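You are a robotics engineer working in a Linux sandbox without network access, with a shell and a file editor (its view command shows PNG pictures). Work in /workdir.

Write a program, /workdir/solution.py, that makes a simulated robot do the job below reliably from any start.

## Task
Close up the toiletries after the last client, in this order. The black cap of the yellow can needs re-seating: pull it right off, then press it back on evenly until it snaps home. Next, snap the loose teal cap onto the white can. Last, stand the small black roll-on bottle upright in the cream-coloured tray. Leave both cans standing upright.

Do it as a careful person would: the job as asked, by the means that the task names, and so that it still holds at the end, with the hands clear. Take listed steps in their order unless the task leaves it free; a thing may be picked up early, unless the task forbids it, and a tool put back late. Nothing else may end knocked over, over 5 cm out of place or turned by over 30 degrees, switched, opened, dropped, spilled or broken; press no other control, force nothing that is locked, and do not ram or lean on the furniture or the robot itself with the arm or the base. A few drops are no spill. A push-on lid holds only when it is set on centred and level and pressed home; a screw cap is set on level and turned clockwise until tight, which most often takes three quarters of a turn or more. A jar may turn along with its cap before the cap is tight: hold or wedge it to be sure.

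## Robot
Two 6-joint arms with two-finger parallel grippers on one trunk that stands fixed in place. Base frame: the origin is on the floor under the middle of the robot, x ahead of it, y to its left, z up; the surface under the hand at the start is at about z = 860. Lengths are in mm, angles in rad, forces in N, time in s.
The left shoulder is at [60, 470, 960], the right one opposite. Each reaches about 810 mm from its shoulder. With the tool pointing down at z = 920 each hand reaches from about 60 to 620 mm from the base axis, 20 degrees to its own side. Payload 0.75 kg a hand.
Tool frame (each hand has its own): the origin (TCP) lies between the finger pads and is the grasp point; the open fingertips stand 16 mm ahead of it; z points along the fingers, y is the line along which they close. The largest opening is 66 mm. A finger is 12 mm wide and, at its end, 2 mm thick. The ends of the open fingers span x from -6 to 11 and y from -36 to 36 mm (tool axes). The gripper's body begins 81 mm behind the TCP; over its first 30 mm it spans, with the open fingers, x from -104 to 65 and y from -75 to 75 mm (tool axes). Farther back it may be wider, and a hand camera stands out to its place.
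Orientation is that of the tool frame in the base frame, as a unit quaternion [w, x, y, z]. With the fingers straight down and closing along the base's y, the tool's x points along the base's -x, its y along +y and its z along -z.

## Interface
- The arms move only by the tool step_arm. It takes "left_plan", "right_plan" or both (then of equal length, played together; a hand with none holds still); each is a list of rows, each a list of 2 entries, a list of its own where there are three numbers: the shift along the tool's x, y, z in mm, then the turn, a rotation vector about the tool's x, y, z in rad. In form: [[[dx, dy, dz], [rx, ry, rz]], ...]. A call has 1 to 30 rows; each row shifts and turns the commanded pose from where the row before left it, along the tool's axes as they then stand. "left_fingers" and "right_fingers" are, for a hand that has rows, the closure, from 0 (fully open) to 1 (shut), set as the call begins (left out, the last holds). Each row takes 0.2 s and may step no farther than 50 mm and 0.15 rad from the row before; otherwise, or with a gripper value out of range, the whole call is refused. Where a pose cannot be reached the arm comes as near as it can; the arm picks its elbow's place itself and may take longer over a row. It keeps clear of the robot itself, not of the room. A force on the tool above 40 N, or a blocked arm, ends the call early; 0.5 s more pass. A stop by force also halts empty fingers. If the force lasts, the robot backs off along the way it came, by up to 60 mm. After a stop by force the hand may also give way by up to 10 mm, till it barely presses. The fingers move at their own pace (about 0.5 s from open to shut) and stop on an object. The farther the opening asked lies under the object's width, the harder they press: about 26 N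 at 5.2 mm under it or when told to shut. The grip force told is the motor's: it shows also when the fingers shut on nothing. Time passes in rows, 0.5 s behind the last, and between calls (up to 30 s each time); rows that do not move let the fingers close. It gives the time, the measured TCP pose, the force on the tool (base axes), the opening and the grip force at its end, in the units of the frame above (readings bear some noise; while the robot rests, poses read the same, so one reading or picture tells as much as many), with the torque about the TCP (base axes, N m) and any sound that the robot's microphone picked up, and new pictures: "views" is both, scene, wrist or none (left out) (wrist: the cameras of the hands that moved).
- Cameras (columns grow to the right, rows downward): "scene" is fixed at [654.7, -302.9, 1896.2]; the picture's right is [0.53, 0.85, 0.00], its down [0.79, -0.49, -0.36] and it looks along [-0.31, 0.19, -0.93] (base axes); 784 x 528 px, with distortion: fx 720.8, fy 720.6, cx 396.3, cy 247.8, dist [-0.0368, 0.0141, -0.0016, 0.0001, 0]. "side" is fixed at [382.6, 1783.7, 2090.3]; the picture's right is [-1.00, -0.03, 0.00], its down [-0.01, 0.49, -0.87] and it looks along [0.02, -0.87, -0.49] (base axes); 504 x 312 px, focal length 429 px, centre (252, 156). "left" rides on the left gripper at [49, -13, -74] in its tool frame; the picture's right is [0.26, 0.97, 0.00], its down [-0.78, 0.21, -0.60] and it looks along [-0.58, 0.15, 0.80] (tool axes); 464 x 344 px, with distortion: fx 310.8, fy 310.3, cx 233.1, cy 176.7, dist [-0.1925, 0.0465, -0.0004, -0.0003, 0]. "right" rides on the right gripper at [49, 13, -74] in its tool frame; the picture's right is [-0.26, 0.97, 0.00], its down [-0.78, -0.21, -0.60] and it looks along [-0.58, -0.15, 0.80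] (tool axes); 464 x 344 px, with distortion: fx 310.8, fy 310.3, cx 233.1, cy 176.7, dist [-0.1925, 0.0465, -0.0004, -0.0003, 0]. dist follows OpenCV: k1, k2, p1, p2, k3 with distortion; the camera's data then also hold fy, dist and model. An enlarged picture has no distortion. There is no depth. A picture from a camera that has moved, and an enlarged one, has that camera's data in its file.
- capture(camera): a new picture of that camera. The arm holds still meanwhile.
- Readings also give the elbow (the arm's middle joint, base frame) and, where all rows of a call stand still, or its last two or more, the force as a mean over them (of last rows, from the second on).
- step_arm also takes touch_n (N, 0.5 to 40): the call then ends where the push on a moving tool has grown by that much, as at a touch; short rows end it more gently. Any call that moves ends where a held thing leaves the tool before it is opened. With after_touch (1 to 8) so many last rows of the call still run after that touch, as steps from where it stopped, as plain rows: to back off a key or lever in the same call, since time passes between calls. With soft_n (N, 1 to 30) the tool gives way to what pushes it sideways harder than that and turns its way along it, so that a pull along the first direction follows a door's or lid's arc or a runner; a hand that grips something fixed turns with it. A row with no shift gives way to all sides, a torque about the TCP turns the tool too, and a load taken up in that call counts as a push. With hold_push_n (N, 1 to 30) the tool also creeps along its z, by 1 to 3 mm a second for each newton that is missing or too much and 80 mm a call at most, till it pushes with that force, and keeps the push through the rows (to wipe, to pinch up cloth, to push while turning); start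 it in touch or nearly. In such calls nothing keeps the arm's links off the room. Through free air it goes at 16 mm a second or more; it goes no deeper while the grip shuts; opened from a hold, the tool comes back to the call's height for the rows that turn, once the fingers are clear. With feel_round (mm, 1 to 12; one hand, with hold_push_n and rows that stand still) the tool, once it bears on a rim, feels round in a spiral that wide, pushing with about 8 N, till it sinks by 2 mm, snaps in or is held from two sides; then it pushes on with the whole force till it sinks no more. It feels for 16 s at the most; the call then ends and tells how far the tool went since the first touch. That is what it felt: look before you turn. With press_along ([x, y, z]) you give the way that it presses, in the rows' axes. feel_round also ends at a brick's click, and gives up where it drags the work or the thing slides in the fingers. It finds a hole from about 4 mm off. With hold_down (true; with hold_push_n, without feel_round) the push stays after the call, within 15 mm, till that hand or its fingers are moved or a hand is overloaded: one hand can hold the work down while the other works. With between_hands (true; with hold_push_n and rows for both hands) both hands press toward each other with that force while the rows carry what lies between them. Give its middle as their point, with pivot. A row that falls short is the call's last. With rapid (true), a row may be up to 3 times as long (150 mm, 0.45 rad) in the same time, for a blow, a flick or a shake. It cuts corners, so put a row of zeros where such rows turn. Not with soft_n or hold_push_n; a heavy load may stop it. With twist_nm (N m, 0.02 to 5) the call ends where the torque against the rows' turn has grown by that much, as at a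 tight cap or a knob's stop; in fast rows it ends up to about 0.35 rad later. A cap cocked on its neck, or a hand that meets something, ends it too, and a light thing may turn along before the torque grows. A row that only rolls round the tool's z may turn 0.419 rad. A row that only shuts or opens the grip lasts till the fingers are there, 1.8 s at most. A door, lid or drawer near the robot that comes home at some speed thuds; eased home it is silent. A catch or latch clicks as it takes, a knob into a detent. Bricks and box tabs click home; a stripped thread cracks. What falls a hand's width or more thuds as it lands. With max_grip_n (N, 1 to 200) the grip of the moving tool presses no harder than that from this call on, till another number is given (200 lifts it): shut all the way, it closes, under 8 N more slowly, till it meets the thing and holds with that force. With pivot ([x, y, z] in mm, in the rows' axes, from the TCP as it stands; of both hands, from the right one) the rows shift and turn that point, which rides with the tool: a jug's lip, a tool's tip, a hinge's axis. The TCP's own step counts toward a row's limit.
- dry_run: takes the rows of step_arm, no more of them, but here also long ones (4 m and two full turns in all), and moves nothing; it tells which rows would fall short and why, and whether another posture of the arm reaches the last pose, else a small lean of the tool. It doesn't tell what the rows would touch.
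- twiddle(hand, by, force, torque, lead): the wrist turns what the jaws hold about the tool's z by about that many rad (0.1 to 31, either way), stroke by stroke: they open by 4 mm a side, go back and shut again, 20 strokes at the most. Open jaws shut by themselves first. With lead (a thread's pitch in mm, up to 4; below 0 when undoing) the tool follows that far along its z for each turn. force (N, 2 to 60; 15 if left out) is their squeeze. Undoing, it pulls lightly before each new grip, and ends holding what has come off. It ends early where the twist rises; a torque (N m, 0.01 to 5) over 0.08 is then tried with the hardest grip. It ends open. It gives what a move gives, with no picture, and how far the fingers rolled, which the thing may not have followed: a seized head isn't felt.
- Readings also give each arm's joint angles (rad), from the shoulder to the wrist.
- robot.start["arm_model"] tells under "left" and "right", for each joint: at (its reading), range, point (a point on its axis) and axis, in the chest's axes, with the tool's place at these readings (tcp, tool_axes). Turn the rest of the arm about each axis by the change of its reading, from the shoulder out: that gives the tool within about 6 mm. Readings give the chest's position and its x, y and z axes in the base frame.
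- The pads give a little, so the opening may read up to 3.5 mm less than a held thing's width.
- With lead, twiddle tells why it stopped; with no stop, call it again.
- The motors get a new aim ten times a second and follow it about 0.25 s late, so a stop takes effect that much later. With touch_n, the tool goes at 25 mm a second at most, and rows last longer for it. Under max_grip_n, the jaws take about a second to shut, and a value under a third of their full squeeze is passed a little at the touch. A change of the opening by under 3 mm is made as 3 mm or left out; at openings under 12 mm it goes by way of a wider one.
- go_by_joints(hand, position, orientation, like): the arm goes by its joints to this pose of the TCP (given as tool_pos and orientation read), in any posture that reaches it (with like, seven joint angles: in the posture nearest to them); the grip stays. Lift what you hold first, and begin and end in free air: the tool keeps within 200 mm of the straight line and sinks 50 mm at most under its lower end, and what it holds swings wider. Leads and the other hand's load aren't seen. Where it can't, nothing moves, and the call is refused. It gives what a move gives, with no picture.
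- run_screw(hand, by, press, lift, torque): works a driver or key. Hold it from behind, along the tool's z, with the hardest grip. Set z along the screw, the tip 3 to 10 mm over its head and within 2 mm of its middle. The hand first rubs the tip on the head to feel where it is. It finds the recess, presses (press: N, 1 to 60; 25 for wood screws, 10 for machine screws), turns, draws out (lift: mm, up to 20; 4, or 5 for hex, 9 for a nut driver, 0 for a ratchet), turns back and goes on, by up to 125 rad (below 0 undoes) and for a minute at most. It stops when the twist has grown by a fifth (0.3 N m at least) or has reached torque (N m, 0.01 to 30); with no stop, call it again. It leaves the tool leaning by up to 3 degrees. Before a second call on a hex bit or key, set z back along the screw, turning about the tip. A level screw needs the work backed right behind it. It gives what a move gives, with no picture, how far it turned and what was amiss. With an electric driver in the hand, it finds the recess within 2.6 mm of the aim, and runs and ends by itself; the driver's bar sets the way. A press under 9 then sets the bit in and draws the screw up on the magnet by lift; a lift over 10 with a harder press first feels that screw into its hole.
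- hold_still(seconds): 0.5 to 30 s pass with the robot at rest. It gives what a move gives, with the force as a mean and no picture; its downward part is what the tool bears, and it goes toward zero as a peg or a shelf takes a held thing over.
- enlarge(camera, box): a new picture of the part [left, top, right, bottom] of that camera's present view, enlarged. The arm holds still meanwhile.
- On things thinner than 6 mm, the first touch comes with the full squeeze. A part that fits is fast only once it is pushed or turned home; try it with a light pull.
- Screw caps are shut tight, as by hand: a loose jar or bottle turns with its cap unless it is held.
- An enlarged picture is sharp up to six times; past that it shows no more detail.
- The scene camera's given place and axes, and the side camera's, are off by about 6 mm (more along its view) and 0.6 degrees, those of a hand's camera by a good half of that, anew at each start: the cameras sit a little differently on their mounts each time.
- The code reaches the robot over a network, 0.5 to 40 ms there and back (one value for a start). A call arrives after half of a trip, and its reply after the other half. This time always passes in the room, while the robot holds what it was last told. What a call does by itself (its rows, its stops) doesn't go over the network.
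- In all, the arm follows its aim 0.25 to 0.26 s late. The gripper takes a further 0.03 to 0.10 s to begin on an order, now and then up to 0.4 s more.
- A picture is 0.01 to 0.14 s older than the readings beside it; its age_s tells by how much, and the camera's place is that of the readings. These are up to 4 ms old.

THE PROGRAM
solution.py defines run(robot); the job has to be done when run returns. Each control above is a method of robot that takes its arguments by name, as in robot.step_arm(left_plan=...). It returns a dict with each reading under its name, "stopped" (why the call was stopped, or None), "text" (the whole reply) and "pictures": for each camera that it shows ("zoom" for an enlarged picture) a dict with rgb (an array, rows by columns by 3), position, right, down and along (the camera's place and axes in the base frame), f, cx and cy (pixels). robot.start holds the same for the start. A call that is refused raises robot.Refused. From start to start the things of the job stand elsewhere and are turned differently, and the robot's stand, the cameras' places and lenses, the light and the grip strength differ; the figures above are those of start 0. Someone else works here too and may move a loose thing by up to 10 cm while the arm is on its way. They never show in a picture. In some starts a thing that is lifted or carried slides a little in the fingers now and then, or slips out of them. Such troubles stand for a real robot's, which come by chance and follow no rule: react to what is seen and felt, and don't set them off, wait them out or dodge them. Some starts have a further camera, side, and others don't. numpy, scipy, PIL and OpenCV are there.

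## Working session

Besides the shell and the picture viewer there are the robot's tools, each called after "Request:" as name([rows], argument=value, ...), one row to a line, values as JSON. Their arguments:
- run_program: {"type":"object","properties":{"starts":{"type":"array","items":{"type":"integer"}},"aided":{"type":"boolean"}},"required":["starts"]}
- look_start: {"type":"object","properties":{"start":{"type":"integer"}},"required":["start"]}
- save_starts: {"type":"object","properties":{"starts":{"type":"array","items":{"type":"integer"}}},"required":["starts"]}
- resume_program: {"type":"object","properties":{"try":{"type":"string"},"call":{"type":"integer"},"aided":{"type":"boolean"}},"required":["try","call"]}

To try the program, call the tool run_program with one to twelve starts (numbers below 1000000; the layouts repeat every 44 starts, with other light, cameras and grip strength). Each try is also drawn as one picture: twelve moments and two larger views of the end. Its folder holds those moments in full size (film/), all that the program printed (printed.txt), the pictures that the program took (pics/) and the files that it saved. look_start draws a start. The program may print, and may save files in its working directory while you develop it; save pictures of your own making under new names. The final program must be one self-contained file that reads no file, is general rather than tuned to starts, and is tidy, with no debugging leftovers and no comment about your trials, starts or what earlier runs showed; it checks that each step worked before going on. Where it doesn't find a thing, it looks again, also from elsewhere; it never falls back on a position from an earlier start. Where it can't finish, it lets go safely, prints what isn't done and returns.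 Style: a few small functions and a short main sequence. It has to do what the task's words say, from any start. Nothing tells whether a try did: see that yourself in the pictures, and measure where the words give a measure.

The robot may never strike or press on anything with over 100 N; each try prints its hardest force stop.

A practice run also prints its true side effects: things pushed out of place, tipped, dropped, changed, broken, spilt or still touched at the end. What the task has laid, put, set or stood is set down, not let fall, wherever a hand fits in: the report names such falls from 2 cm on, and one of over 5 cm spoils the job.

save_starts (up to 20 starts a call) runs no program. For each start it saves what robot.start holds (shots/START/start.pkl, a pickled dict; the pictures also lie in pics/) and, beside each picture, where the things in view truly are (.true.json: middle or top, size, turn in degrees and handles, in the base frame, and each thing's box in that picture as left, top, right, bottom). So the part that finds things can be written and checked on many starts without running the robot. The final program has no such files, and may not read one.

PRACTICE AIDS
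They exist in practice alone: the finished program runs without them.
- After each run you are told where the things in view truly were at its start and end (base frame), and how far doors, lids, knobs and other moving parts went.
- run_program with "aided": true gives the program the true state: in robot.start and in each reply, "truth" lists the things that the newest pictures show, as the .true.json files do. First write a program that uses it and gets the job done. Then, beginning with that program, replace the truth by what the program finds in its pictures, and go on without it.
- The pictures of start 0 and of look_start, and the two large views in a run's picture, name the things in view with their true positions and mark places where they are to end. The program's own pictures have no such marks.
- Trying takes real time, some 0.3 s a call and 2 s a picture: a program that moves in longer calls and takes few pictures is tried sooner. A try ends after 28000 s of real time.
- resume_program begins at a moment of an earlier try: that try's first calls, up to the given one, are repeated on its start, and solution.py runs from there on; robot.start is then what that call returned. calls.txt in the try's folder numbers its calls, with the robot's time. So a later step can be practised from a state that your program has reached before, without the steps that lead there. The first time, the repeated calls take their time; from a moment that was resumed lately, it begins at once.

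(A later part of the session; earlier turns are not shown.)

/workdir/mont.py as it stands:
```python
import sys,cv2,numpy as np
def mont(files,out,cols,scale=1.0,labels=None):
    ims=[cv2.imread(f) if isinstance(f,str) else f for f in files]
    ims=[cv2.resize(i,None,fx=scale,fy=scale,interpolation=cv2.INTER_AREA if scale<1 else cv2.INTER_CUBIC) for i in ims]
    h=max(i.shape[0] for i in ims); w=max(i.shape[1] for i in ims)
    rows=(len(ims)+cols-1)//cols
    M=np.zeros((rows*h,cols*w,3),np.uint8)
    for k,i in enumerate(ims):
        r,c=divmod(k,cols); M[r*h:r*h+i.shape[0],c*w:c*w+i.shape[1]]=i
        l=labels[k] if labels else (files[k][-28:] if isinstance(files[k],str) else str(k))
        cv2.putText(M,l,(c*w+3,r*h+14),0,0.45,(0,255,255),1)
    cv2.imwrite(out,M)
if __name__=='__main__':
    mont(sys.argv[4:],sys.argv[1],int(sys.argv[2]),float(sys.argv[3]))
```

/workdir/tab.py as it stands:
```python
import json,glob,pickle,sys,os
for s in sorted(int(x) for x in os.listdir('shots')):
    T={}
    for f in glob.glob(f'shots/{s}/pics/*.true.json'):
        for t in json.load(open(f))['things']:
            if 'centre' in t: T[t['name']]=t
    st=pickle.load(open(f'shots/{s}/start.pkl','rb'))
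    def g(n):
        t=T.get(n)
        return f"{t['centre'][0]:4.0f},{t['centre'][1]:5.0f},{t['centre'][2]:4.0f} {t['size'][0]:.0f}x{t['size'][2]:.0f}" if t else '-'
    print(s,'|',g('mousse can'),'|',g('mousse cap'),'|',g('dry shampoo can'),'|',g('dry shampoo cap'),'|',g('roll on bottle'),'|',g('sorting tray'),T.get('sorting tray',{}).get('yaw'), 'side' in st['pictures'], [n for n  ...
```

View /tmp/m1.png

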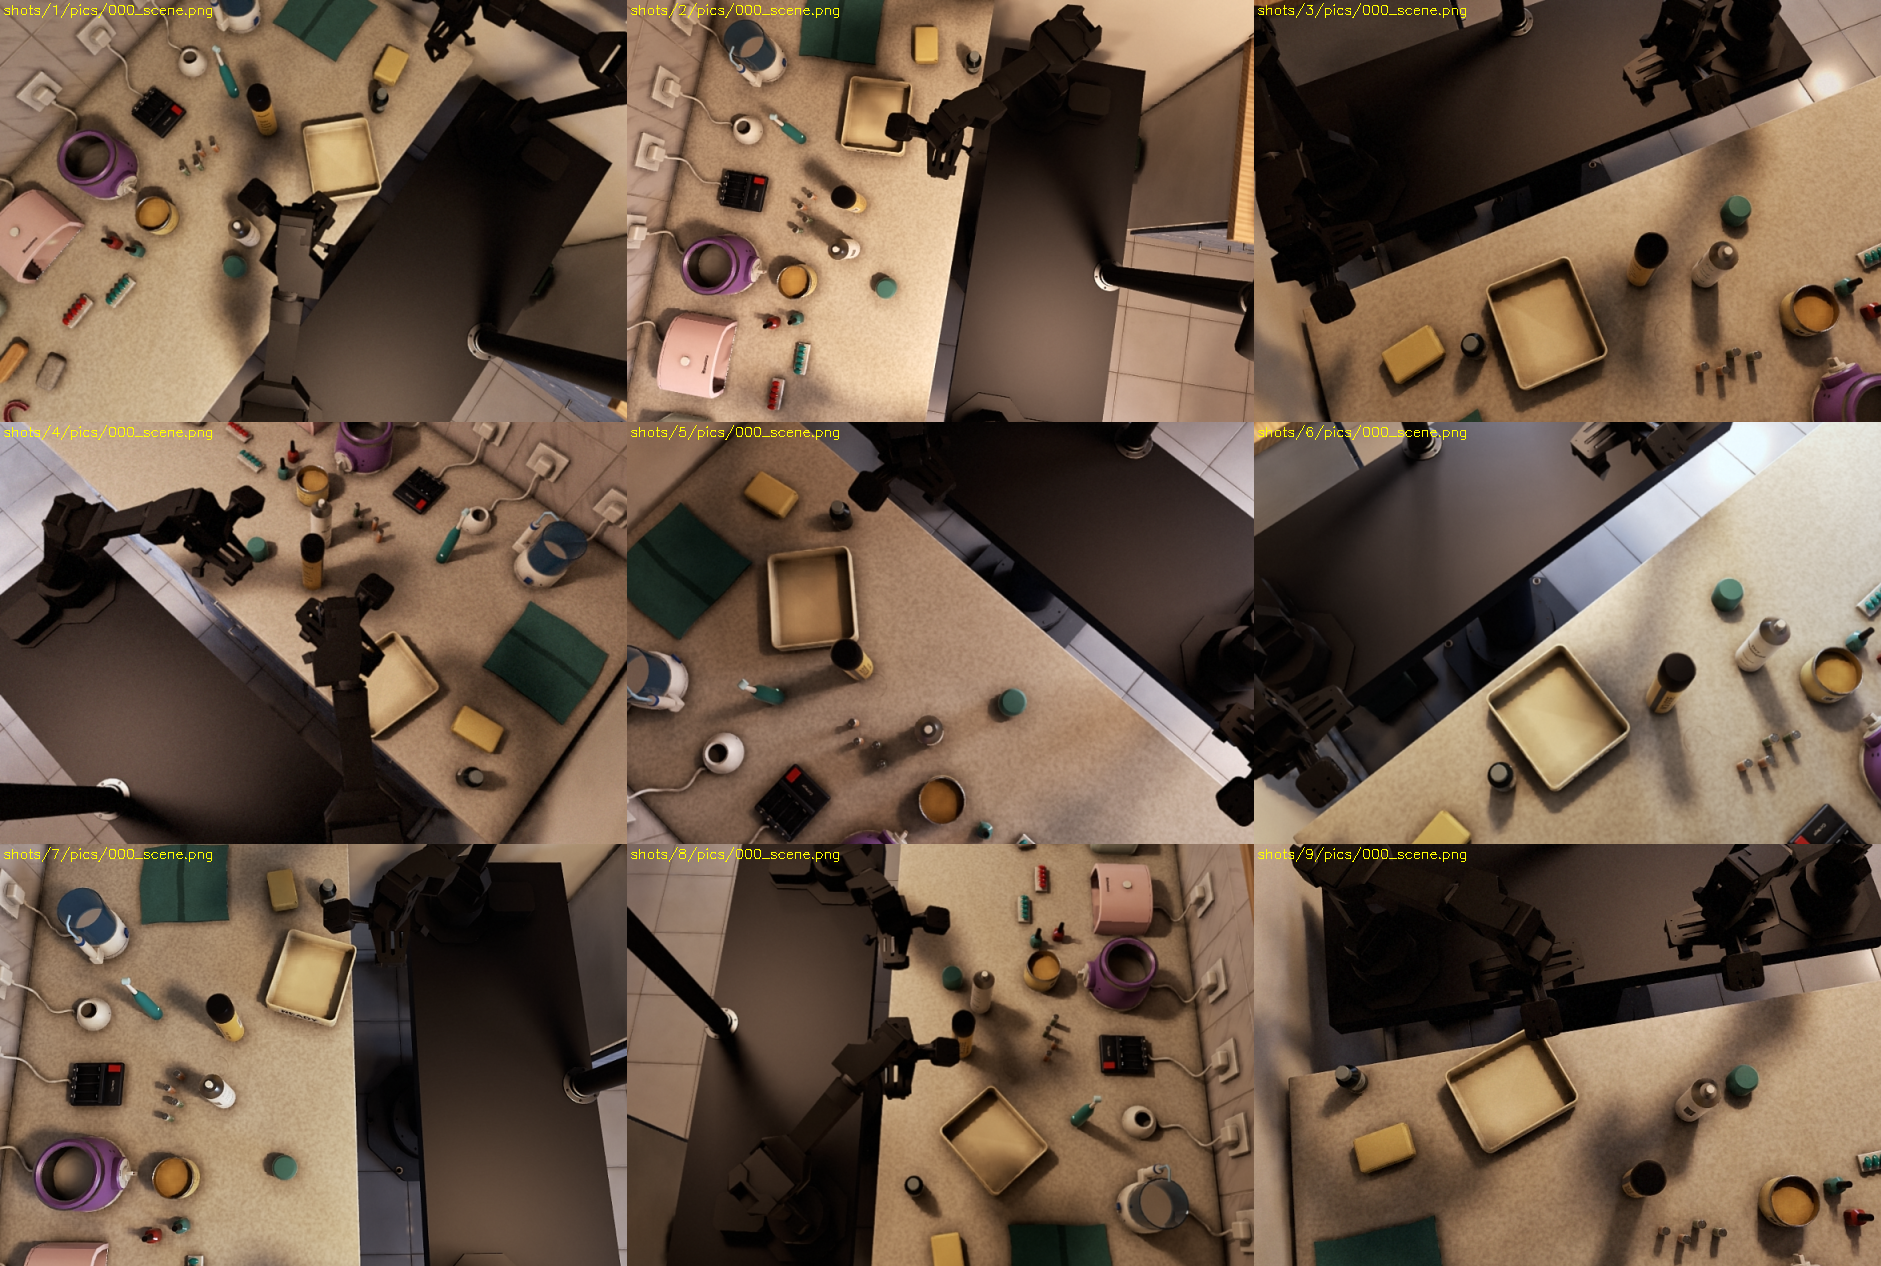

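View /tmp/m2.png

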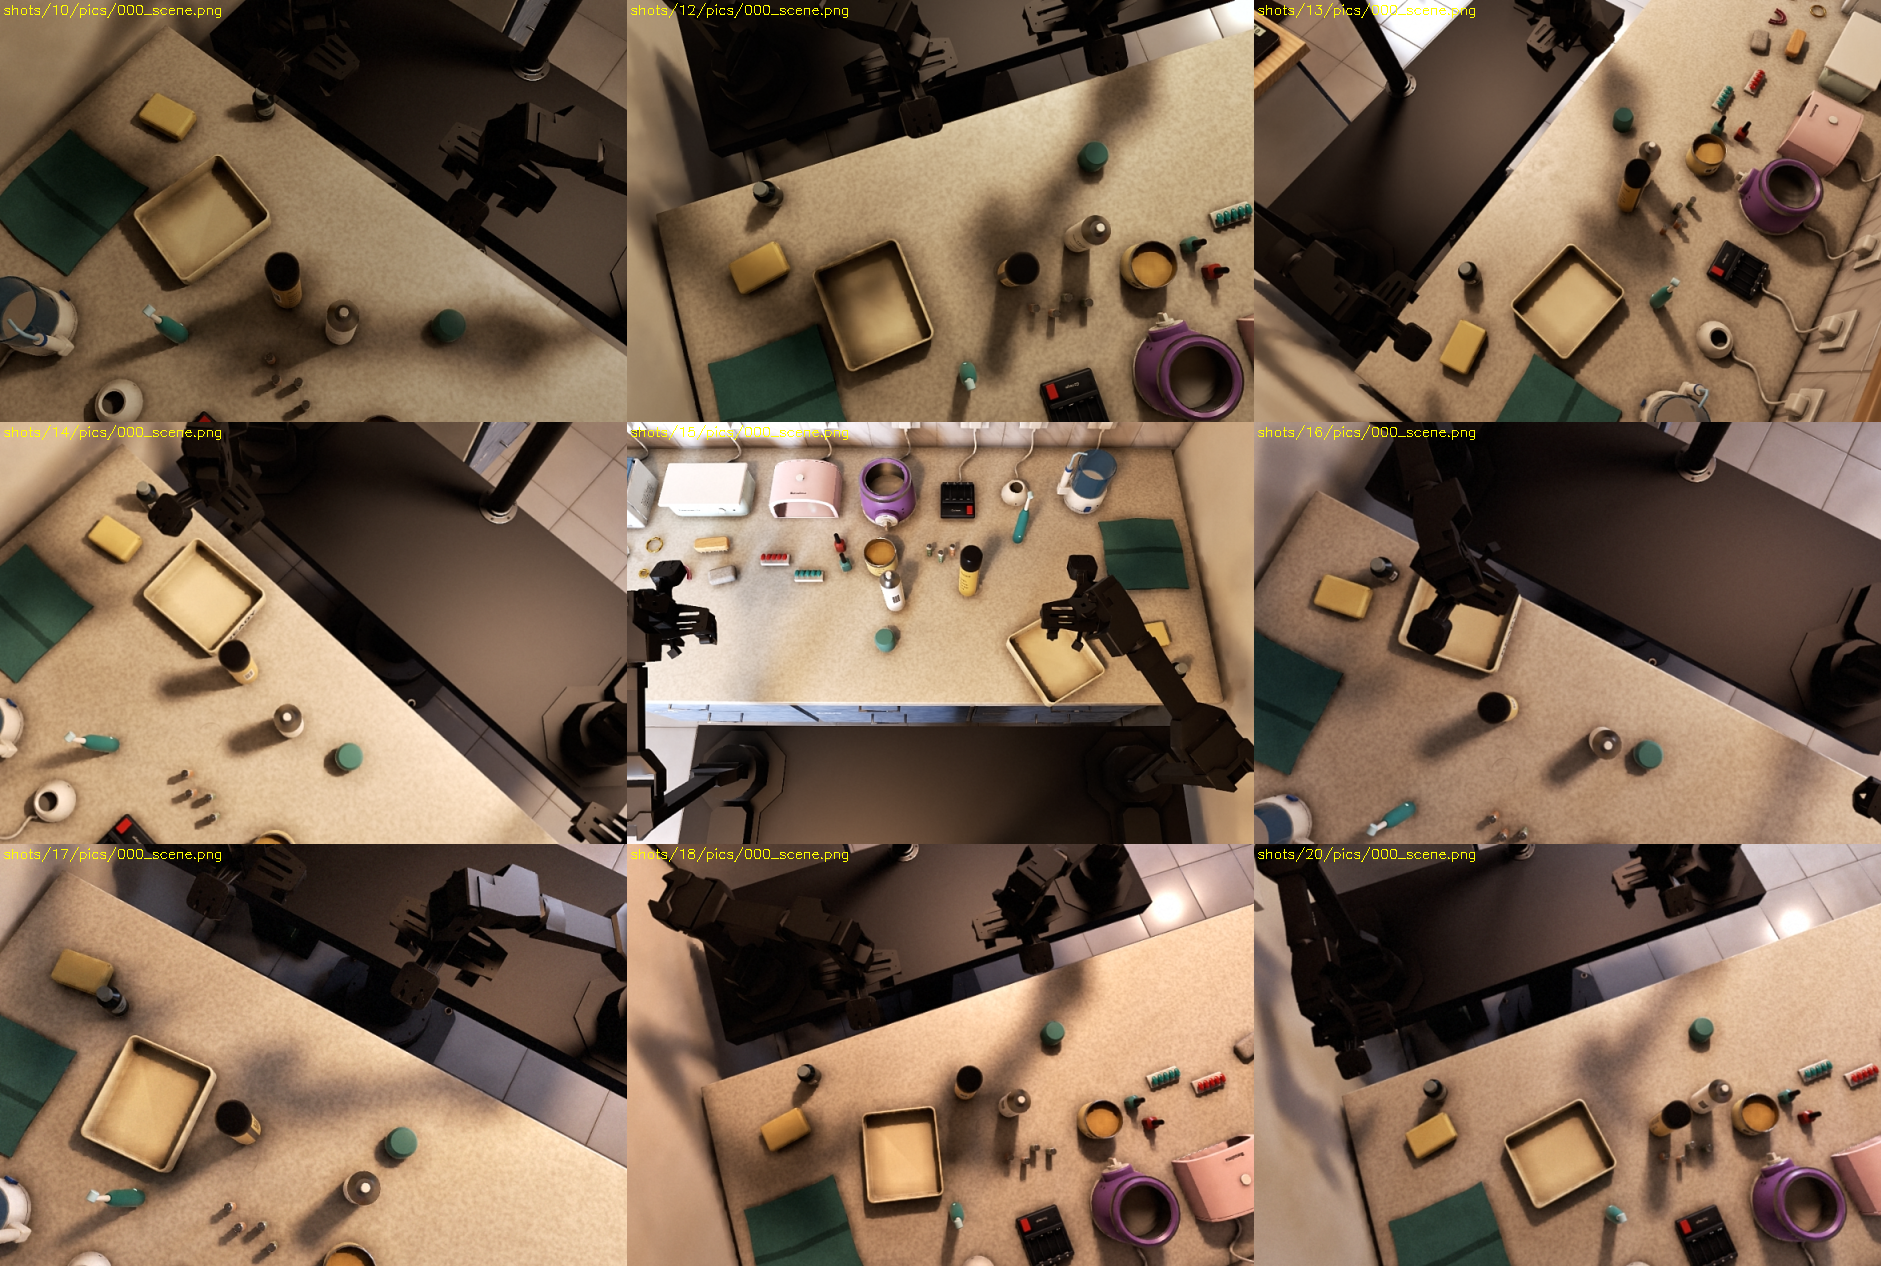

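```bash
mkdir -p /workdir/dev; cd /workdir; mv tab.py mont.py dev/; cat > dev/kin.py <<'E'
import numpy as np, pickle, json, glob
from scipy.spatial.transform import Rotation as Rot
def rv(v): return Rot.from_rotvec(v).as_matrix()
def fk_model(m,q):
    R=np.eye(3); t=np.zeros(3)
    for p,a,q0,qi in zip(m['point'],m['axis'],m['at'],q):
        Ri=rv(np.array(a)*(qi-q0)); p=np.array(p)
        t=t+R@(p-Ri@p); R=R@Ri
    return R@np.array(m['tcp'])+t, R@np.array(m['tool_axes']).T
def truth(s):
    T={}
    for f in glob.glob(f'/workdir/shots/{s}/pics/*.true.json'):
        for t in json.load(open(f))['things']:
            if 'centre' in t: T[t['name']]=t
    return T
def start(s): return pickle.load(open(f'/workdir/shots/{s}/start.pkl','rb'))
E
cd dev; python3 -c "
from kin import *
np.set_printoptions(precision=3,suppress=True)
for s in [0,1,2]:
  st=start(s)
  for h in ['left','right']:
    p,R=fk_model(st['arm_model'][h],[0,0,0,np.pi/2,0,0,0]); print(h,p,R.ravel())
for s in range(0,44,3):
  st=start(s); print(s,st['left_tool_pos'],st['right_tool_pos'],st['chest position'],st['pictures']['scene']['position'],st['pictures']['scene']['f'],st['pictures']['left']['f'],st['pictures']['left']['dist'][:2],st['pictures']['left']['rgb'].shape)
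T={}
for s in range(60):
  t=truth(s); c=np.array(t['dry shampoo cap']['centre']) if 'dry shampoo cap' in t else None
  for n,v in t.items(): T.setdefault(n,[]).append((v['centre'],v.get('size')))
for n,v in T.items(): print(n,len(v),np.min([x[0] for x in v],0),np.max([x[0] for x in v],0),v[0][1])
print([s for s in range(60) if 'side' not in start(s)['pictures']])
"
```

```text
left [619.23  469.909 300.002] [ 0.001  0.     1.    -0.001  1.    -0.    -1.    -0.001  0.001]
right [ 619.314 -469.976  300.014] [ 0.001  0.     1.     0.001  1.     0.    -1.     0.001  0.001]
left [619.299 470.028 300.059] [ 0.001 -0.     1.    -0.001  1.     0.    -1.    -0.001  0.001]
right [ 619.283 -469.981  300.093] [ 0.001  0.     1.     0.001  1.     0.    -1.     0.001  0.001]
left [619.23  470.004 300.043] [ 0.001  0.     1.    -0.001  1.    -0.    -1.    -0.001  0.001]
right [ 619.282 -469.983  299.998] [ 0.001 -0.     1.     0.001  1.     0.    -1.     0.001  0.001]
0 [271.2, 104.7, 1146.4] [299.1, -470.1, 1037.6] [-0.1, 0.1, 960.2] [ 654.7 -302.9 1896.2] 720.8 310.8 [-0.193  0.046] (344, 464, 3)
3 [268.6, 110.2, 1145.8] [299.4, -470.1, 1037.5] [0.0, 0.0, 960.1] [ 632.9 -210.3 1900.5] 672.5 310.8 [-0.193  0.046] (344, 464, 3)
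6 [260.7, 127.8, 1146.4] [299.4, -469.8, 1037.2] [-0.1, 0.1, 959.9] [ 643.9 -290.8 1877.1] 720.8 310.8 [-0.193  0.046] (344, 464, 3)
9 [276.4, 90.8, 1145.8] [299.3, -190.3, 1146.6] [0.1, 0.1, 960.1] [ 620.5 -185.6 1944.2] 720.8 310.8 [-0.193  0.046] (344, 464, 3)
12 [283.3, 64.6, 1145.4] [297.8, -191.7, 1146.6] [0.1, -0.1, 960.0] [ 614.8 -221.2 1940.8] 698.5 310.8 [-0.193  0.046] (344, 464, 3)
15 [300.1, 470.2, 1158.4] [316.4, -273.3, 1147.9] [-0.0, 0.0, 960.1] [  18.2  -25.9 2026.4] 585.4 310.8 [-0.193  0.046] (344, 464, 3)
18 [279.0, 80.2, 1146.1] [284.4, -210.8, 1147.6] [-0.0, -0.1, 960.0] [ 597.1 -158.7 1934.8] 548.9 310.8 [-0.193  0.046] (344, 464, 3)
21 [300.4, 470.2, 1158.1] [280.0, -217.7, 1182.3] [-0.0, 0.0, 960.1] [ 522.6  143.4 2001.9] 720.8 310.8 [-0.193  0.046] (344, 464, 3)
24 [300.4, 470.3, 1158.1] [303.2, -183.0, 1147.0] [-0.1, 0.0, 960.0] [ 683.5  115.2 1961.2] 655.6 310.8 [-0.193  0.046] (344, 464, 3)
27 [300.5, 470.8, 1170.6] [304.8, -180.3, 1173.7] [-0.0, 0.1, 959.8] [ 433.7  196.9 2009.5] 720.8 310.8 [-0.193  0.046] (344, 464, 3)
30 [274.9, 94.6, 1145.9] [262.2, -123.2, 1146.9] [-0.1, 0.1, 959.8] [ 673.8 -228.  1908.5] 618.9 310.8 [-0.193  0.046] (344, 464, 3)
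33 [275.4, 92.8, 1146.1] [299.4, -470.2, 1037.9] [-0.2, -0.0, 960.1] [ 600.8 -122.1 1940.9] 719.8 310.8 [-0.193  0.046] (344, 464, 3)
36 [300.6, 470.0, 1157.3] [290.4, -202.7, 1147.2] [-0.0, 0.1, 960.0] [ 627.8  138.5 1989. ] 630.9 310.8 [-0.193  0.046] (344, 464, 3)
39 [281.0, 74.5, 1145.9] [299.0, -469.7, 1037.3] [0.1, 0.0, 959.8] [ 382.7   47.7 1949.7] 617.0 310.8 [-0.193  0.046] (344, 464, 3)
42 [301.0, 469.8, 1174.1] [279.6, -218.3, 1177.7] [0.1, -0.0, 960.0] [ 451.1 -261.6 1943.9] 534.7 310.8 [-0.193  0.046] (344, 464, 3)
mousse can 60 [ 418. -176.  950.] [663.  70. 950.] [50.0, 50.0, 180.0]
dry shampoo can 60 [408. -29. 950.] [668. 185. 950.] [50.0, 50.0, 180.0]
roll on bottle 60 [ 262. -593.  904.] [ 522. -300.  904.] [42.0, 42.0, 88.0]
bath sponge 42 [ 400. -550.  876.] [ 500. -450.  876.] None
dry shampoo cap 57 [390. 130. 884.] [490. 230. 884.] [58.0, 58.0, 49.0]
sorting tray 59 [ 309. -359.  882.] [ 647. -145.  882.] [170.0, 200.0, 45.0]
mousse cap 60 [ 418. -176. 1035.] [ 663.   70. 1035.] [58.0, 58.0, 49.0]
glass cloth 17 [ 652. -482.  863.] [ 702. -482.  863.] None
rechargeable battery 17 [630. -76. 885.] [650.  88. 885.] [14.0, 14.0, 50.0]
pumice stone 5 [580. 590. 872.] [580. 640. 872.] [75.0, 45.0, 24.0]
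teal gel nail stand 11 [580. 350. 873.] [630. 450. 873.] [80.0, 32.0, 26.0]
red gel nail stand 5 [630. 450. 873.] [630. 500. 873.] [80.0, 32.0, 26.0]
wax tin 7 [620. 150. 895.] [620. 200. 895.] [86.0, 86.0, 70.0]
electric toothbrush 2 [ 700. -230.  971.] [ 700. -180.  971.] [31.0, 31.0, 222.0]
nail polish bottle 2 [610. 300. 896.] [610. 300. 896.] [29.0, 29.0, 72.0]
[]
```

```bash
cd /workdir; cat > dev/lib0.py <<'E'
import numpy as np, cv2, pickle, time
from scipy.spatial.transform import Rotation as Rot
np.set_printoptions(precision=2,suppress=True,linewidth=200)
def rv(v): return Rot.from_rotvec(v).as_matrix()
def vec(R): return Rot.from_matrix(R).as_rotvec()
def quat(R): x,y,z,w=Rot.from_matrix(R).as_quat(); return [w,x,y,z]
def mat(q): return Rot.from_quat([q[1],q[2],q[3],q[0]]).as_matrix()
def aim(yaw,pitch,roll=0):
    return rv([0,0,yaw])@rv([0,np.pi/2+pitch,0])@rv([0,0,roll])
SH={'left':np.array([60,470,960.]),'right':np.array([60,-470,960.])}
D=np.pi/180
LOG=[]
class Bot:
    def __init__(s,robot):
        s.r=robot; s.last=robot.start
        s.cmd={h:s.pose(h) for h in SH}
    def pose(s,h): return np.array(s.last[h+'_tool_pos']),mat(s.last[h+'_orientation'])
    def note(s,r,tag,hs=('left','right')):
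        s.last=r
        LOG.append((tag,r,{h:(s.cmd[h][0].copy(),s.cmd[h][1].copy()) for h in SH}))
        for h in hs:
            p,R=s.pose(h)
            print(f"{len(LOG):3d} {tag:10s} t={r['clock']:.1f} {h[0]} p={p} e={p-s.cmd[h][0]} r={vec(R@s.cmd[h][1].T)/D} F={np.array(r[h+'_force'])} w={r[h+'_gripper_width']} g={r[h+'_gripper_force']} {r['stopped'] or ''}")
        return r
    def rows(s,h,p,R,step=30,turn=0.12,n=None):
        p0,R0=s.cmd[h]; w=vec(R0.T@R)
        n=n or max(1,int(np.ceil(max(np.linalg.norm(p-p0)/step,np.linalg.norm(w)/turn))))
        rows=[]
        for i in range(n):
            Ri=R0@rv(w*i/n); rows.append([list(map(float,Ri.T@(p-p0)/n)),list(map(float,w/n))])
        return rows
    def move(s,h,p,R=None,step=30,fingers=None,still=0,tag='move',**kw):
        p=np.array(p,float); R=s.cmd[h][1] if R is None else R
        rows=s.rows(h,p,R,step)+[[[0,0,0],[0,0,0]]]*still
        if fingers is not None: kw[h+'_fingers']=fingers
        while rows:
            k=dict(kw)
            if len(rows)>30: k.pop('views',None)
            r=s.r.step_arm(**{h+'_plan':rows[:30]},**k); rows=rows[30:]
            if r['stopped']: break
        s.cmd[h]=(p,R)
        s.note(r,tag,(h,))
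        if r['stopped']: s.cmd[h]=s.pose(h)
        return r
    def by(s,h,d,**kw): return s.move(h,s.cmd[h][0]+np.array(d,float),**kw)
    def grip(s,h,f,n=4,**kw): return s.move(h,s.cmd[h][0],fingers=f,still=n,tag='grip',**kw)
    def joints(s,h,p,R,**kw):
        r=s.r.go_by_joints(hand=h,position=list(map(float,p)),orientation=list(map(float,quat(R))),**kw)
        s.cmd[h]=(np.array(p,float),R); return s.note(r,'joints',(h,))
    def cap(s,c):
        r=s.r.capture(camera=c); LOG.append(('cap',r,None)); return r
def T(r,name):
    for t in r['truth']:
        if t['name']==name and 'centre' in t: return t
def save(): pickle.dump(LOG,open('log.pkl','wb'))
E
cat > dev/e1.py <<'E'
def run(robot):
    b=Bot(robot); st=robot.start
    print(st.keys()); print(type(st['truth']), str(st['truth'])[:600])
    for n in ['mousse cap','dry shampoo can','dry shampoo cap','roll on bottle']:
        x=T(st,n)['box']; cx,cy=(x[0]+x[2])//2,(x[1]+x[3])//2
        r=robot.enlarge(camera='scene',box=[cx-65,cy-44,cx+65,cy+44])
    print({k:(v if k!='rgb' else v.shape) for k,v in r['pictures']['zoom'].items()}); print(r['text']); print(r.keys())
    h='left'; c=np.array(T(st,'dry shampoo can')['centre']); d=c-SH[h]; yaw=np.arctan2(d[1],d[0]); u=np.array([np.cos(yaw),np.sin(yaw),0])
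    R=aim(yaw,45*D)
    r=b.move(h,[c[0],c[1],1100]-u*150,R,views='wrist'); print(r['text'])
    b.move(h,b.cmd[h][0],still=4); b.move(h,b.cmd[h][0],still=4)
    for i in range(3): b.by(h,[0,0,-2])
    for i in range(3): b.by(h,[0,0,2])
    b.move(h,[c[0],c[1],1030]-u*100,R,views='wrist')
    b.move(h,[c[0],c[1],1030]-u*50,R,views='both')
    r=robot.enlarge(camera='left',box=[116,40,348,212])
    b.move(h,[c[0],c[1],1030]-u*50,aim(yaw,20*D),views='both')
    b.grip(h,1,views='wrist')
    h='right'; c=np.array(T(st,'mousse can')['centre']); d=c-SH[h]; yaw=np.arctan2(d[1],d[0]); u=np.array([np.cos(yaw),np.sin(yaw),0])
    b.by(h,[0,0,60])
    b.move(h,[c[0],c[1],1030]-u*100,aim(yaw,45*D),views='wrist')
    b.move(h,[c[0],c[1],970]-u*100,aim(yaw,30*D),views='both')
    save()
E
cat dev/lib0.py dev/e1.py > solution.py
```

```text
(no output)
```

Request:
run_program(starts=[0], aided=true)

```text
start 0: the program crashed; ended at 0 s after 0 calls; force stops 0; side effects: none; picture: runs/004_start0/film.png
truly, at the start (base frame, mm): mousse can middle [574.0, -105.0, 950.0], turned 141.0 degrees; dry shampoo can middle [540.0, 73.0, 950.0], turned -65.0 degrees; roll on bottle middle [465.0, -360.0, 904.0], turned 82.0 degrees; sorting tray top [395.0, -156.0, 864.0], turned 103.0 degrees; bath sponge middle [400.0, -450.0, 876.0]; dry shampoo cap middle [390.0, 230.0, 884.0], turned -90.0 degrees; sorting tray middle [395.0, -156.0, 882.0], turned 103.0 degrees; mousse cap middle [574.0, -105.0, 1035.0], turned 141.0 degrees; glass cloth middle [652.0, -482.0, 863.0], its own corners [[534.0, -376.0, 863.0], [544.0, -593.0, 863.0], [763.0, -584.0, 863.0], [754.0, -367.0, 863.0]], 100% lying open; rechargeable battery middle [630.0, 88.0, 885.0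], turned -90.0 degrees
truly, at the end (base frame, mm): mousse can middle [574.0, -105.0, 950.0], turned 141.0 degrees; dry shampoo can middle [540.0, 73.0, 950.0], turned -65.0 degrees; roll on bottle middle [465.0, -360.0, 904.0], turned 82.0 degrees; sorting tray top [395.0, -156.0, 864.0], turned 103.0 degrees; bath sponge middle [400.0, -450.0, 876.0]; dry shampoo cap middle [390.0, 230.0, 884.0], turned -90.0 degrees; sorting tray middle [395.0, -156.0, 882.0], turned 103.0 degrees; mousse cap middle [574.0, -105.0, 1035.0], turned 141.0 degrees; glass cloth middle [652.0, -482.0, 863.0], its own corners [[534.0, -376.0, 863.0], [544.0, -593.0, 863.0], [763.0, -584.0, 863.0], [754.0, -367.0, 863.0]], 100% lying open; rechargeable battery middle [630.0, 88.0, 885.0], turned -90.0 degrees
dict_keys(['stopped', 'text', 'clock', 'left_tool_pos', 'left_orientation', 'left_force', 'left_ft_torque', 'left_gripper_width', 'left_gripper_force', 'left_joint angles', 'left_elbow', 'right_tool_pos', 'right_orientation', 'right_force', 'right_ft_torque', 'right_gripper_width', 'right_gripper_force', 'right_joint angles', 'right_elbow', 'chest position', 'chest axes', 'truth', 'pictures', 'arm_model'])
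<class 'list'> [{'name': 'mousse can', 'centre': [574.0, -105.0, 950.0], 'size': [50.0, 50.0, 180.0], 'yaw': 141.0, 'tilt': 0, 'foot_top_z': [860.0, 1040.0]}, {'name': 'dry shampoo can', 'centre': [540.0, 73.0, 950.0], 'size': [50.0, 50.0, 180.0], 'yaw': -65.0, 'tilt': 0, 'foot_top_z': [860.0, 1040.0]}, {'name': 'roll on bottle', 'centre': [465.0, -360.0, 904.0], 'size': [42.0, 42.0, 88.0], 'yaw': 82.0, 'tilt': 0, 'foot_top_z': [860.0, 948.0]}, {'name': 'sorting tray', 'top': [395.0, -156.0, 864.0], 'size': [158.0, 188.0], 'yaw': 103.0}, {'name': 'bath sponge', 'centre': [400.0, -450.0, 876.0], 'corners': [[
Traceback (most recent call last):
  File "solution.py", line 60, in run
    x=T(st,n)['box']; cx,cy=(x[0]+x[2])//2,(x[1]+x[3])//2
      ~~~~~~~^^^^^^^
KeyError: 'box'
```

```bash
cd /workdir; cat >> dev/lib0.py <<'E'
def project(c,P):
    d=np.asarray(P,float)-c['position']; z=d@c['along']; x=d@c['right']/z; y=d@c['down']/z
    k1,k2,p1,p2,k3=c.get('dist',np.zeros(5)); r2=x*x+y*y; g=1+k1*r2+k2*r2**2+k3*r2**3
    return np.stack([c['f']*(x*g+2*p1*x*y+p2*(r2+2*x*x))+c['cx'],c.get('fy',c['f'])*(y*g+p1*(r2+2*y*y)+2*p2*x*y)+c['cy']],-1)
E
sed -i "s/x=T(st,n)\['box'\]; cx,cy=.*/cx,cy=map(int,project(st['pictures']['scene'],T(st,n)['centre']))/" dev/e1.py; sed -i '/print(st.keys())/d' dev/e1.py; cat dev/lib0.py dev/e1.py > solution.py
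```

```text
(no output)
```

Request:
run_program(starts=[0], aided=true)

```text
start 0: the program ran to its end; ended at 21 s after 21 calls; force stops 0; side effects: none; picture: runs/005_start0/film.png
truly, at the start (base frame, mm): mousse can middle [574.0, -105.0, 950.0], turned 141.0 degrees; dry shampoo can middle [540.0, 73.0, 950.0], turned -65.0 degrees; roll on bottle middle [465.0, -360.0, 904.0], turned 82.0 degrees; sorting tray top [395.0, -156.0, 864.0], turned 103.0 degrees; bath sponge middle [400.0, -450.0, 876.0]; dry shampoo cap middle [390.0, 230.0, 884.0], turned -90.0 degrees; sorting tray middle [395.0, -156.0, 882.0], turned 103.0 degrees; mousse cap middle [574.0, -105.0, 1035.0], turned 141.0 degrees; glass cloth middle [652.0, -482.0, 863.0], its own corners [[534.0, -376.0, 863.0], [544.0, -593.0, 863.0], [763.0, -584.0, 863.0], [754.0, -367.0, 863.0]], 100% lying open; rechargeable battery middle [630.0, 88.0, 885.0], turned -90.0 degrees
truly, at the end (base frame, mm): mousse can middle [574.0, -105.0, 950.0], turned 141.0 degrees; dry shampoo can middle [540.0, 73.0, 950.0], turned -65.0 degrees; roll on bottle middle [465.0, -360.0, 904.0], turned 82.0 degrees; sorting tray top [395.0, -156.0, 864.0], turned 103.0 degrees; mousse cap middle [574.0, -105.0, 1035.0], turned 141.0 degrees; sorting tray middle [395.0, -156.0, 882.0], turned 103.0 degrees; rechargeable battery middle [630.0, 88.0, 885.0], turned -90.0 degrees; rechargeable battery middle [650.0, 120.0, 885.0], turned -90.0 degrees; rechargeable battery middle [630.0, 24.0, 885.0], turned -90.0 degrees; rechargeable battery middle [650.0, 56.0, 885.0], turned -90.0 degrees; dry shampoo cap middle [390.0, 230.0, 884.0], turned -90.0 degrees; electric toothbrush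 middle [700.0, -130.0, 971.0], turned -90.0 degrees; wax tin middle [620.0, 250.0, 895.0], turned -90.0 degrees; wax warmer dial middle [723.0, 240.0, 903.0], turned to 0.0 degrees (shut 0.0, open 240.0); nail polish bottle middle [610.0, 350.0, 896.0], turned -70.0 degrees; bath sponge middle [400.0, -450.0, 876.0]
truly, parts that move: wax warmer dial turns from 0 (shut) to 240 (open) degrees: 0 at the start, 0 to 0 on the way, 0 at the end; battery charger switch turns from 0 (shut) to 20 (open) degrees: 0 at the start, 0 to 0 on the way, 0 at the end
r_force: 0.1
left_joint angles: [0.684, -0.065, 0.0, 1.726, 0.016, 0.723, -0.014]
left_elbow: [91.2, 445.2, 1263.2]
right_tool_pos: [299.2, -470.0, 1037.6]
right_orientation: [-0.003, -0.002, 1.0, -0.001]
right_force: [-1.0, 0.5, 0.4]
right_ft_torque: [-0.1, 0.09, 0.0]
right_gripper_width: 66.0
right_gripper_force: 0.0
right_joint angles: [0.002, -0.389, 0.0, 2.035, -0.002, 1.501, -0.005]
right_elbow: [1.0, -470.2, 1259.9]
left joints allow a turn about the tool's z of: [2.967, -2.967]
chest position: [-0.1, 0.1, 960.2]
chest axes: [[1.0, 0.0, 0.0], [0.0, 1.0, 0.0], [0.0, 0.0, 1.0]]
  2 move       t=4.1 l p=[ 428.   167.9 1090.9] e=[ 3.59 -0.7  -9.1 ] r=[ 0.43  1.31 -0.02] F=[ 13.2 -10.9   4.9] w=66.0 g=0.0 
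  3 move       t=5.6 l p=[ 427.9  168.1 1090.9] e=[ 3.49 -0.5  -9.1 ] r=[ 0.43  1.31 -0.02] F=[10.9 -9.9  4.2] w=66.0 g=0.1 
  4 move       t=6.3 l p=[ 427.5  168.2 1088.8] e=[ 3.09 -0.4  -9.2 ] r=[ 0.43  1.31 -0.02] F=[ 13.4 -12.3   5.7] w=66.0 g=0.1 
  5 move       t=7.1 l p=[ 427.6  168.3 1088. ] e=[ 3.19 -0.3  -8.  ] r=[ 0.43  1.31 -0.02] F=[ 13.5 -10.4   5.9] w=66.0 g=0.0 
  6 move       t=7.8 l p=[ 427.7  168.2 1087.6] e=[ 3.29 -0.4  -6.4 ] r=[ 0.38  1.17 -0.04] F=[ 13.5 -10.2   6. ] w=66.0 g=0.0 
  7 move       t=8.5 l p=[ 427.6  168.3 1087.5] e=[ 3.19 -0.3  -8.5 ] r=[ 0.28  1.2  -0.08] F=[ 13.1 -10.6   3. ] w=66.0 g=0.0 
  8 move       t=9.2 l p=[ 427.3  168.5 1087.5] e=[  2.89  -0.1  -10.5 ] r=[ 0.28  1.2  -0.08] F=[ 9.3 -6.2 -1.4] w=66.0 g=0.0 
  9 move       t=10.0 l p=[ 426.3  169.1 1086.6] e=[  1.89   0.5  -13.4 ] r=[0.62 1.51 0.03] F=[ 1.7  0.6 -9.2] w=66.0 g=0.1 
 10 move       t=11.1 l p=[ 460.8  141.7 1031.7] e=[-2.14  4.97  1.7 ] r=[-0.15  0.59  0.09] F=[-11.2   9.8  -2.8] w=66.0 g=0.0 
 11 move       t=12.1 l p=[ 500.4  109.  1030.5] e=[-1.07  4.13  0.5 ] r=[-0.23  0.24  0.  ] F=[-13.8  13.5  -5.7] w=66.0 g=0.0 
 12 move       t=13.5 l p=[ 504.   102.  1014.7] e=[  2.53  -2.87 -15.3 ] r=[0.98 2.   0.1 ] F=[ 14.  -12.7  -2.8] w=66.0 g=0.0 
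 13 grip       t=15.5 l p=[ 504.1  102.4 1016.1] e=[  2.63  -2.47 -13.9 ] r=[0.85 1.34 0.18] F=[ 13.4 -11.1  -2.9] w=0.0 g=20.6 
 14 move       t=16.4 r p=[ 297.5 -471.2 1095.6] e=[-1.6 -1.1 -2. ] r=[ 0.11  0.11 -0.  ] F=[-5.8  0.9 -9.8] w=66.0 g=0.0 
 15 move       t=19.5 r p=[ 488.7 -167.7 1028.9] e=[-3.77 -4.8  -1.1 ] r=[-0.79  0.54 -0.48] F=[-11.2  -9.3  -2.6] w=66.0 g=0.0 
 16 move       t=20.8 r p=[ 492.5 -163.3  973.7] e=[ 0.03 -0.4   3.7 ] r=[-0.5  -0.45  0.18] F=[2.1 0.  6.9] w=66.0 g=0.1
```

```bash
cd /workdir; ls runs/005_start0 runs/005_start0/pics runs/005_start0/film| tr '\n' ' '; head -c 1500 runs/005_start0/printed.txt; cat runs/005_start0/calls.txt | head -8; python3 dev/mont.py /tmp/m1.png 2 0.8 $(ls runs/005_start0/pics/*zoom.png | head -4)
```

```text
runs/005_start0: calls.txt film film.png log.pkl pics printed.txt solution.py  runs/005_start0/film: 00_0s.png 01_6s.png 02_6s.png 03_11s.png 04_12s.png 05_12s.png 06_14s.png 07_14s.png 08_20s.png 09_21s.png 10_21s.png 11_21s.png  runs/005_start0/pics: 000_left.json 000_left.png 000_right.json 000_right.png 000_scene.json 000_scene.png 000_side.json 000_side.png 001_zoom.json 001_zoom.png 002_zoom.json 002_zoom.png 003_zoom.json 003_zoom.png 004_zoom.json 004_zoom.png 005_left.json 005_left.png 015_left.json 015_left.png 017_left.json 017_left.png 017_scene.json 017_scene.png 018_zoom.json 018_zoom.png 019_left.json 019_left.png 019_scene.json 019_scene.png 020_left.json 020_left.png 022_right.json 022_right.png 024_right.json 024_right.png 024_scene.json 024_scene.png {'position': array([ 654.7, -302.9, 1896.2]), 'right': array([0.53, 0.85, 0.  ]), 'down': array([ 0.79, -0.49, -0.36]), 'along': array([-0.31,  0.19, -0.93]), 'f': 4253.2, 'cx': 1046.3, 'cy': -764.3, 'age_s': 0.047, 'rgb': (527, 784, 3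)}
5.90 times; it has an f, cx and cy of its own
dict_keys(['stopped', 'text', '5.90 times; it has an f, cx and cy of its own', 'truth', 'pictures'])
  1 move       t=2.5 l p=[ 427.8  167.6 1091.3] e=[ 3.39 -1.   -8.7 ] r=[ 0.74  1.42 -0.07] F=[ 13.7 -12.1   6.3] w=66.0 g=0.1 
clock: 2.5
left_tool_pos: [427.8, 167.6, 1091.3]
left_orientation: [0.347, 0.314, 0.874, -0.128]
left_force: [13.7, -12.1, 6.3]
left_ft_torque: [0.26, 0.19, 0.0]
left_gripper_width: 66.0
left_gripper_force: 0.1
left_joint angles: [0.684, -0.065, 0.0, 1.726, 0.016, 0.723, -0.014]
left_elbow: [91.2, 445.2, 1263.2]
right_tool_pos: [299.2, -470.0, 1037.6]
right_orientation: [-0.003, -0.002, 1.0, -0.001]
right_force: [-1.0, 0.5, 0.4]
right_ft_torque: [-0.1, 0.09, 0.0]
right_gripper_width: 66.0
right_gripper_force: 0.0
right_joint angles: [0.002, -0.389, 0.0, 2.035, -0.002, 1.501, -0.005]
right_elbow: [1.0, -470.2, 1259.9]
left joints allow a turn about the tool's z of: [2.967, -2.967]
chest position: [-0.1, 0.1, 960.2]
chest axes: [[1.0, 0.0, 0.0], [0.0, 1.0, 0.0], [0.0, 0.0, 1.0]]
  2 move       t=4.1 l p=[ 428.   167.9 1090.9] e=[ 3.59 -0.7  -9.1 ] r=[ 0.43  1.31 -0.02] F=[ 13.2 -10.9   4.9] w=66.0 g=0.0 
  3 move       t=5.6 l p=[ 427.9  168.1 1090.9] e=[ 3.49 -0.5  -9.1 ] r1 0.1 s enlarge
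2 0.1 s enlarge
3 0.2 s enlarge
4 0.2 s enlarge
5 2.5 s step_arm
6 4.1 s step_arm
7 5.6 s step_arm
8 6.3 s step_arm
```

View /tmp/m1.png

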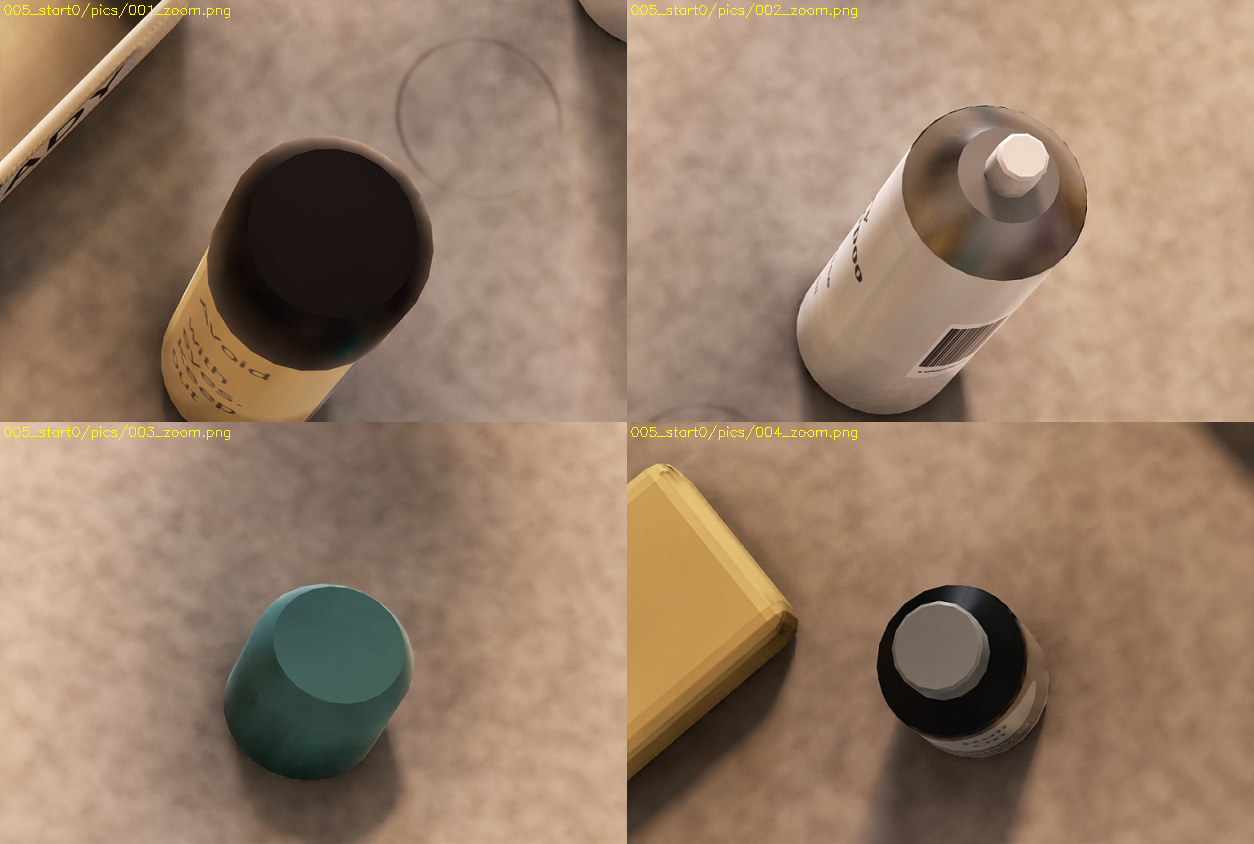

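```bash
cd /workdir/runs/005_start0/pics; python3 /workdir/dev/mont.py /tmp/m1.png 3 1.2 005_left.png 015_left.png 017_left.png 019_left.png 020_left.png 022_right.png 024_right.png; python3 /workdir/dev/mont.py /tmp/m2.png 2 1 018_zoom.png 024_scene.png
```

```text
(no output)
```

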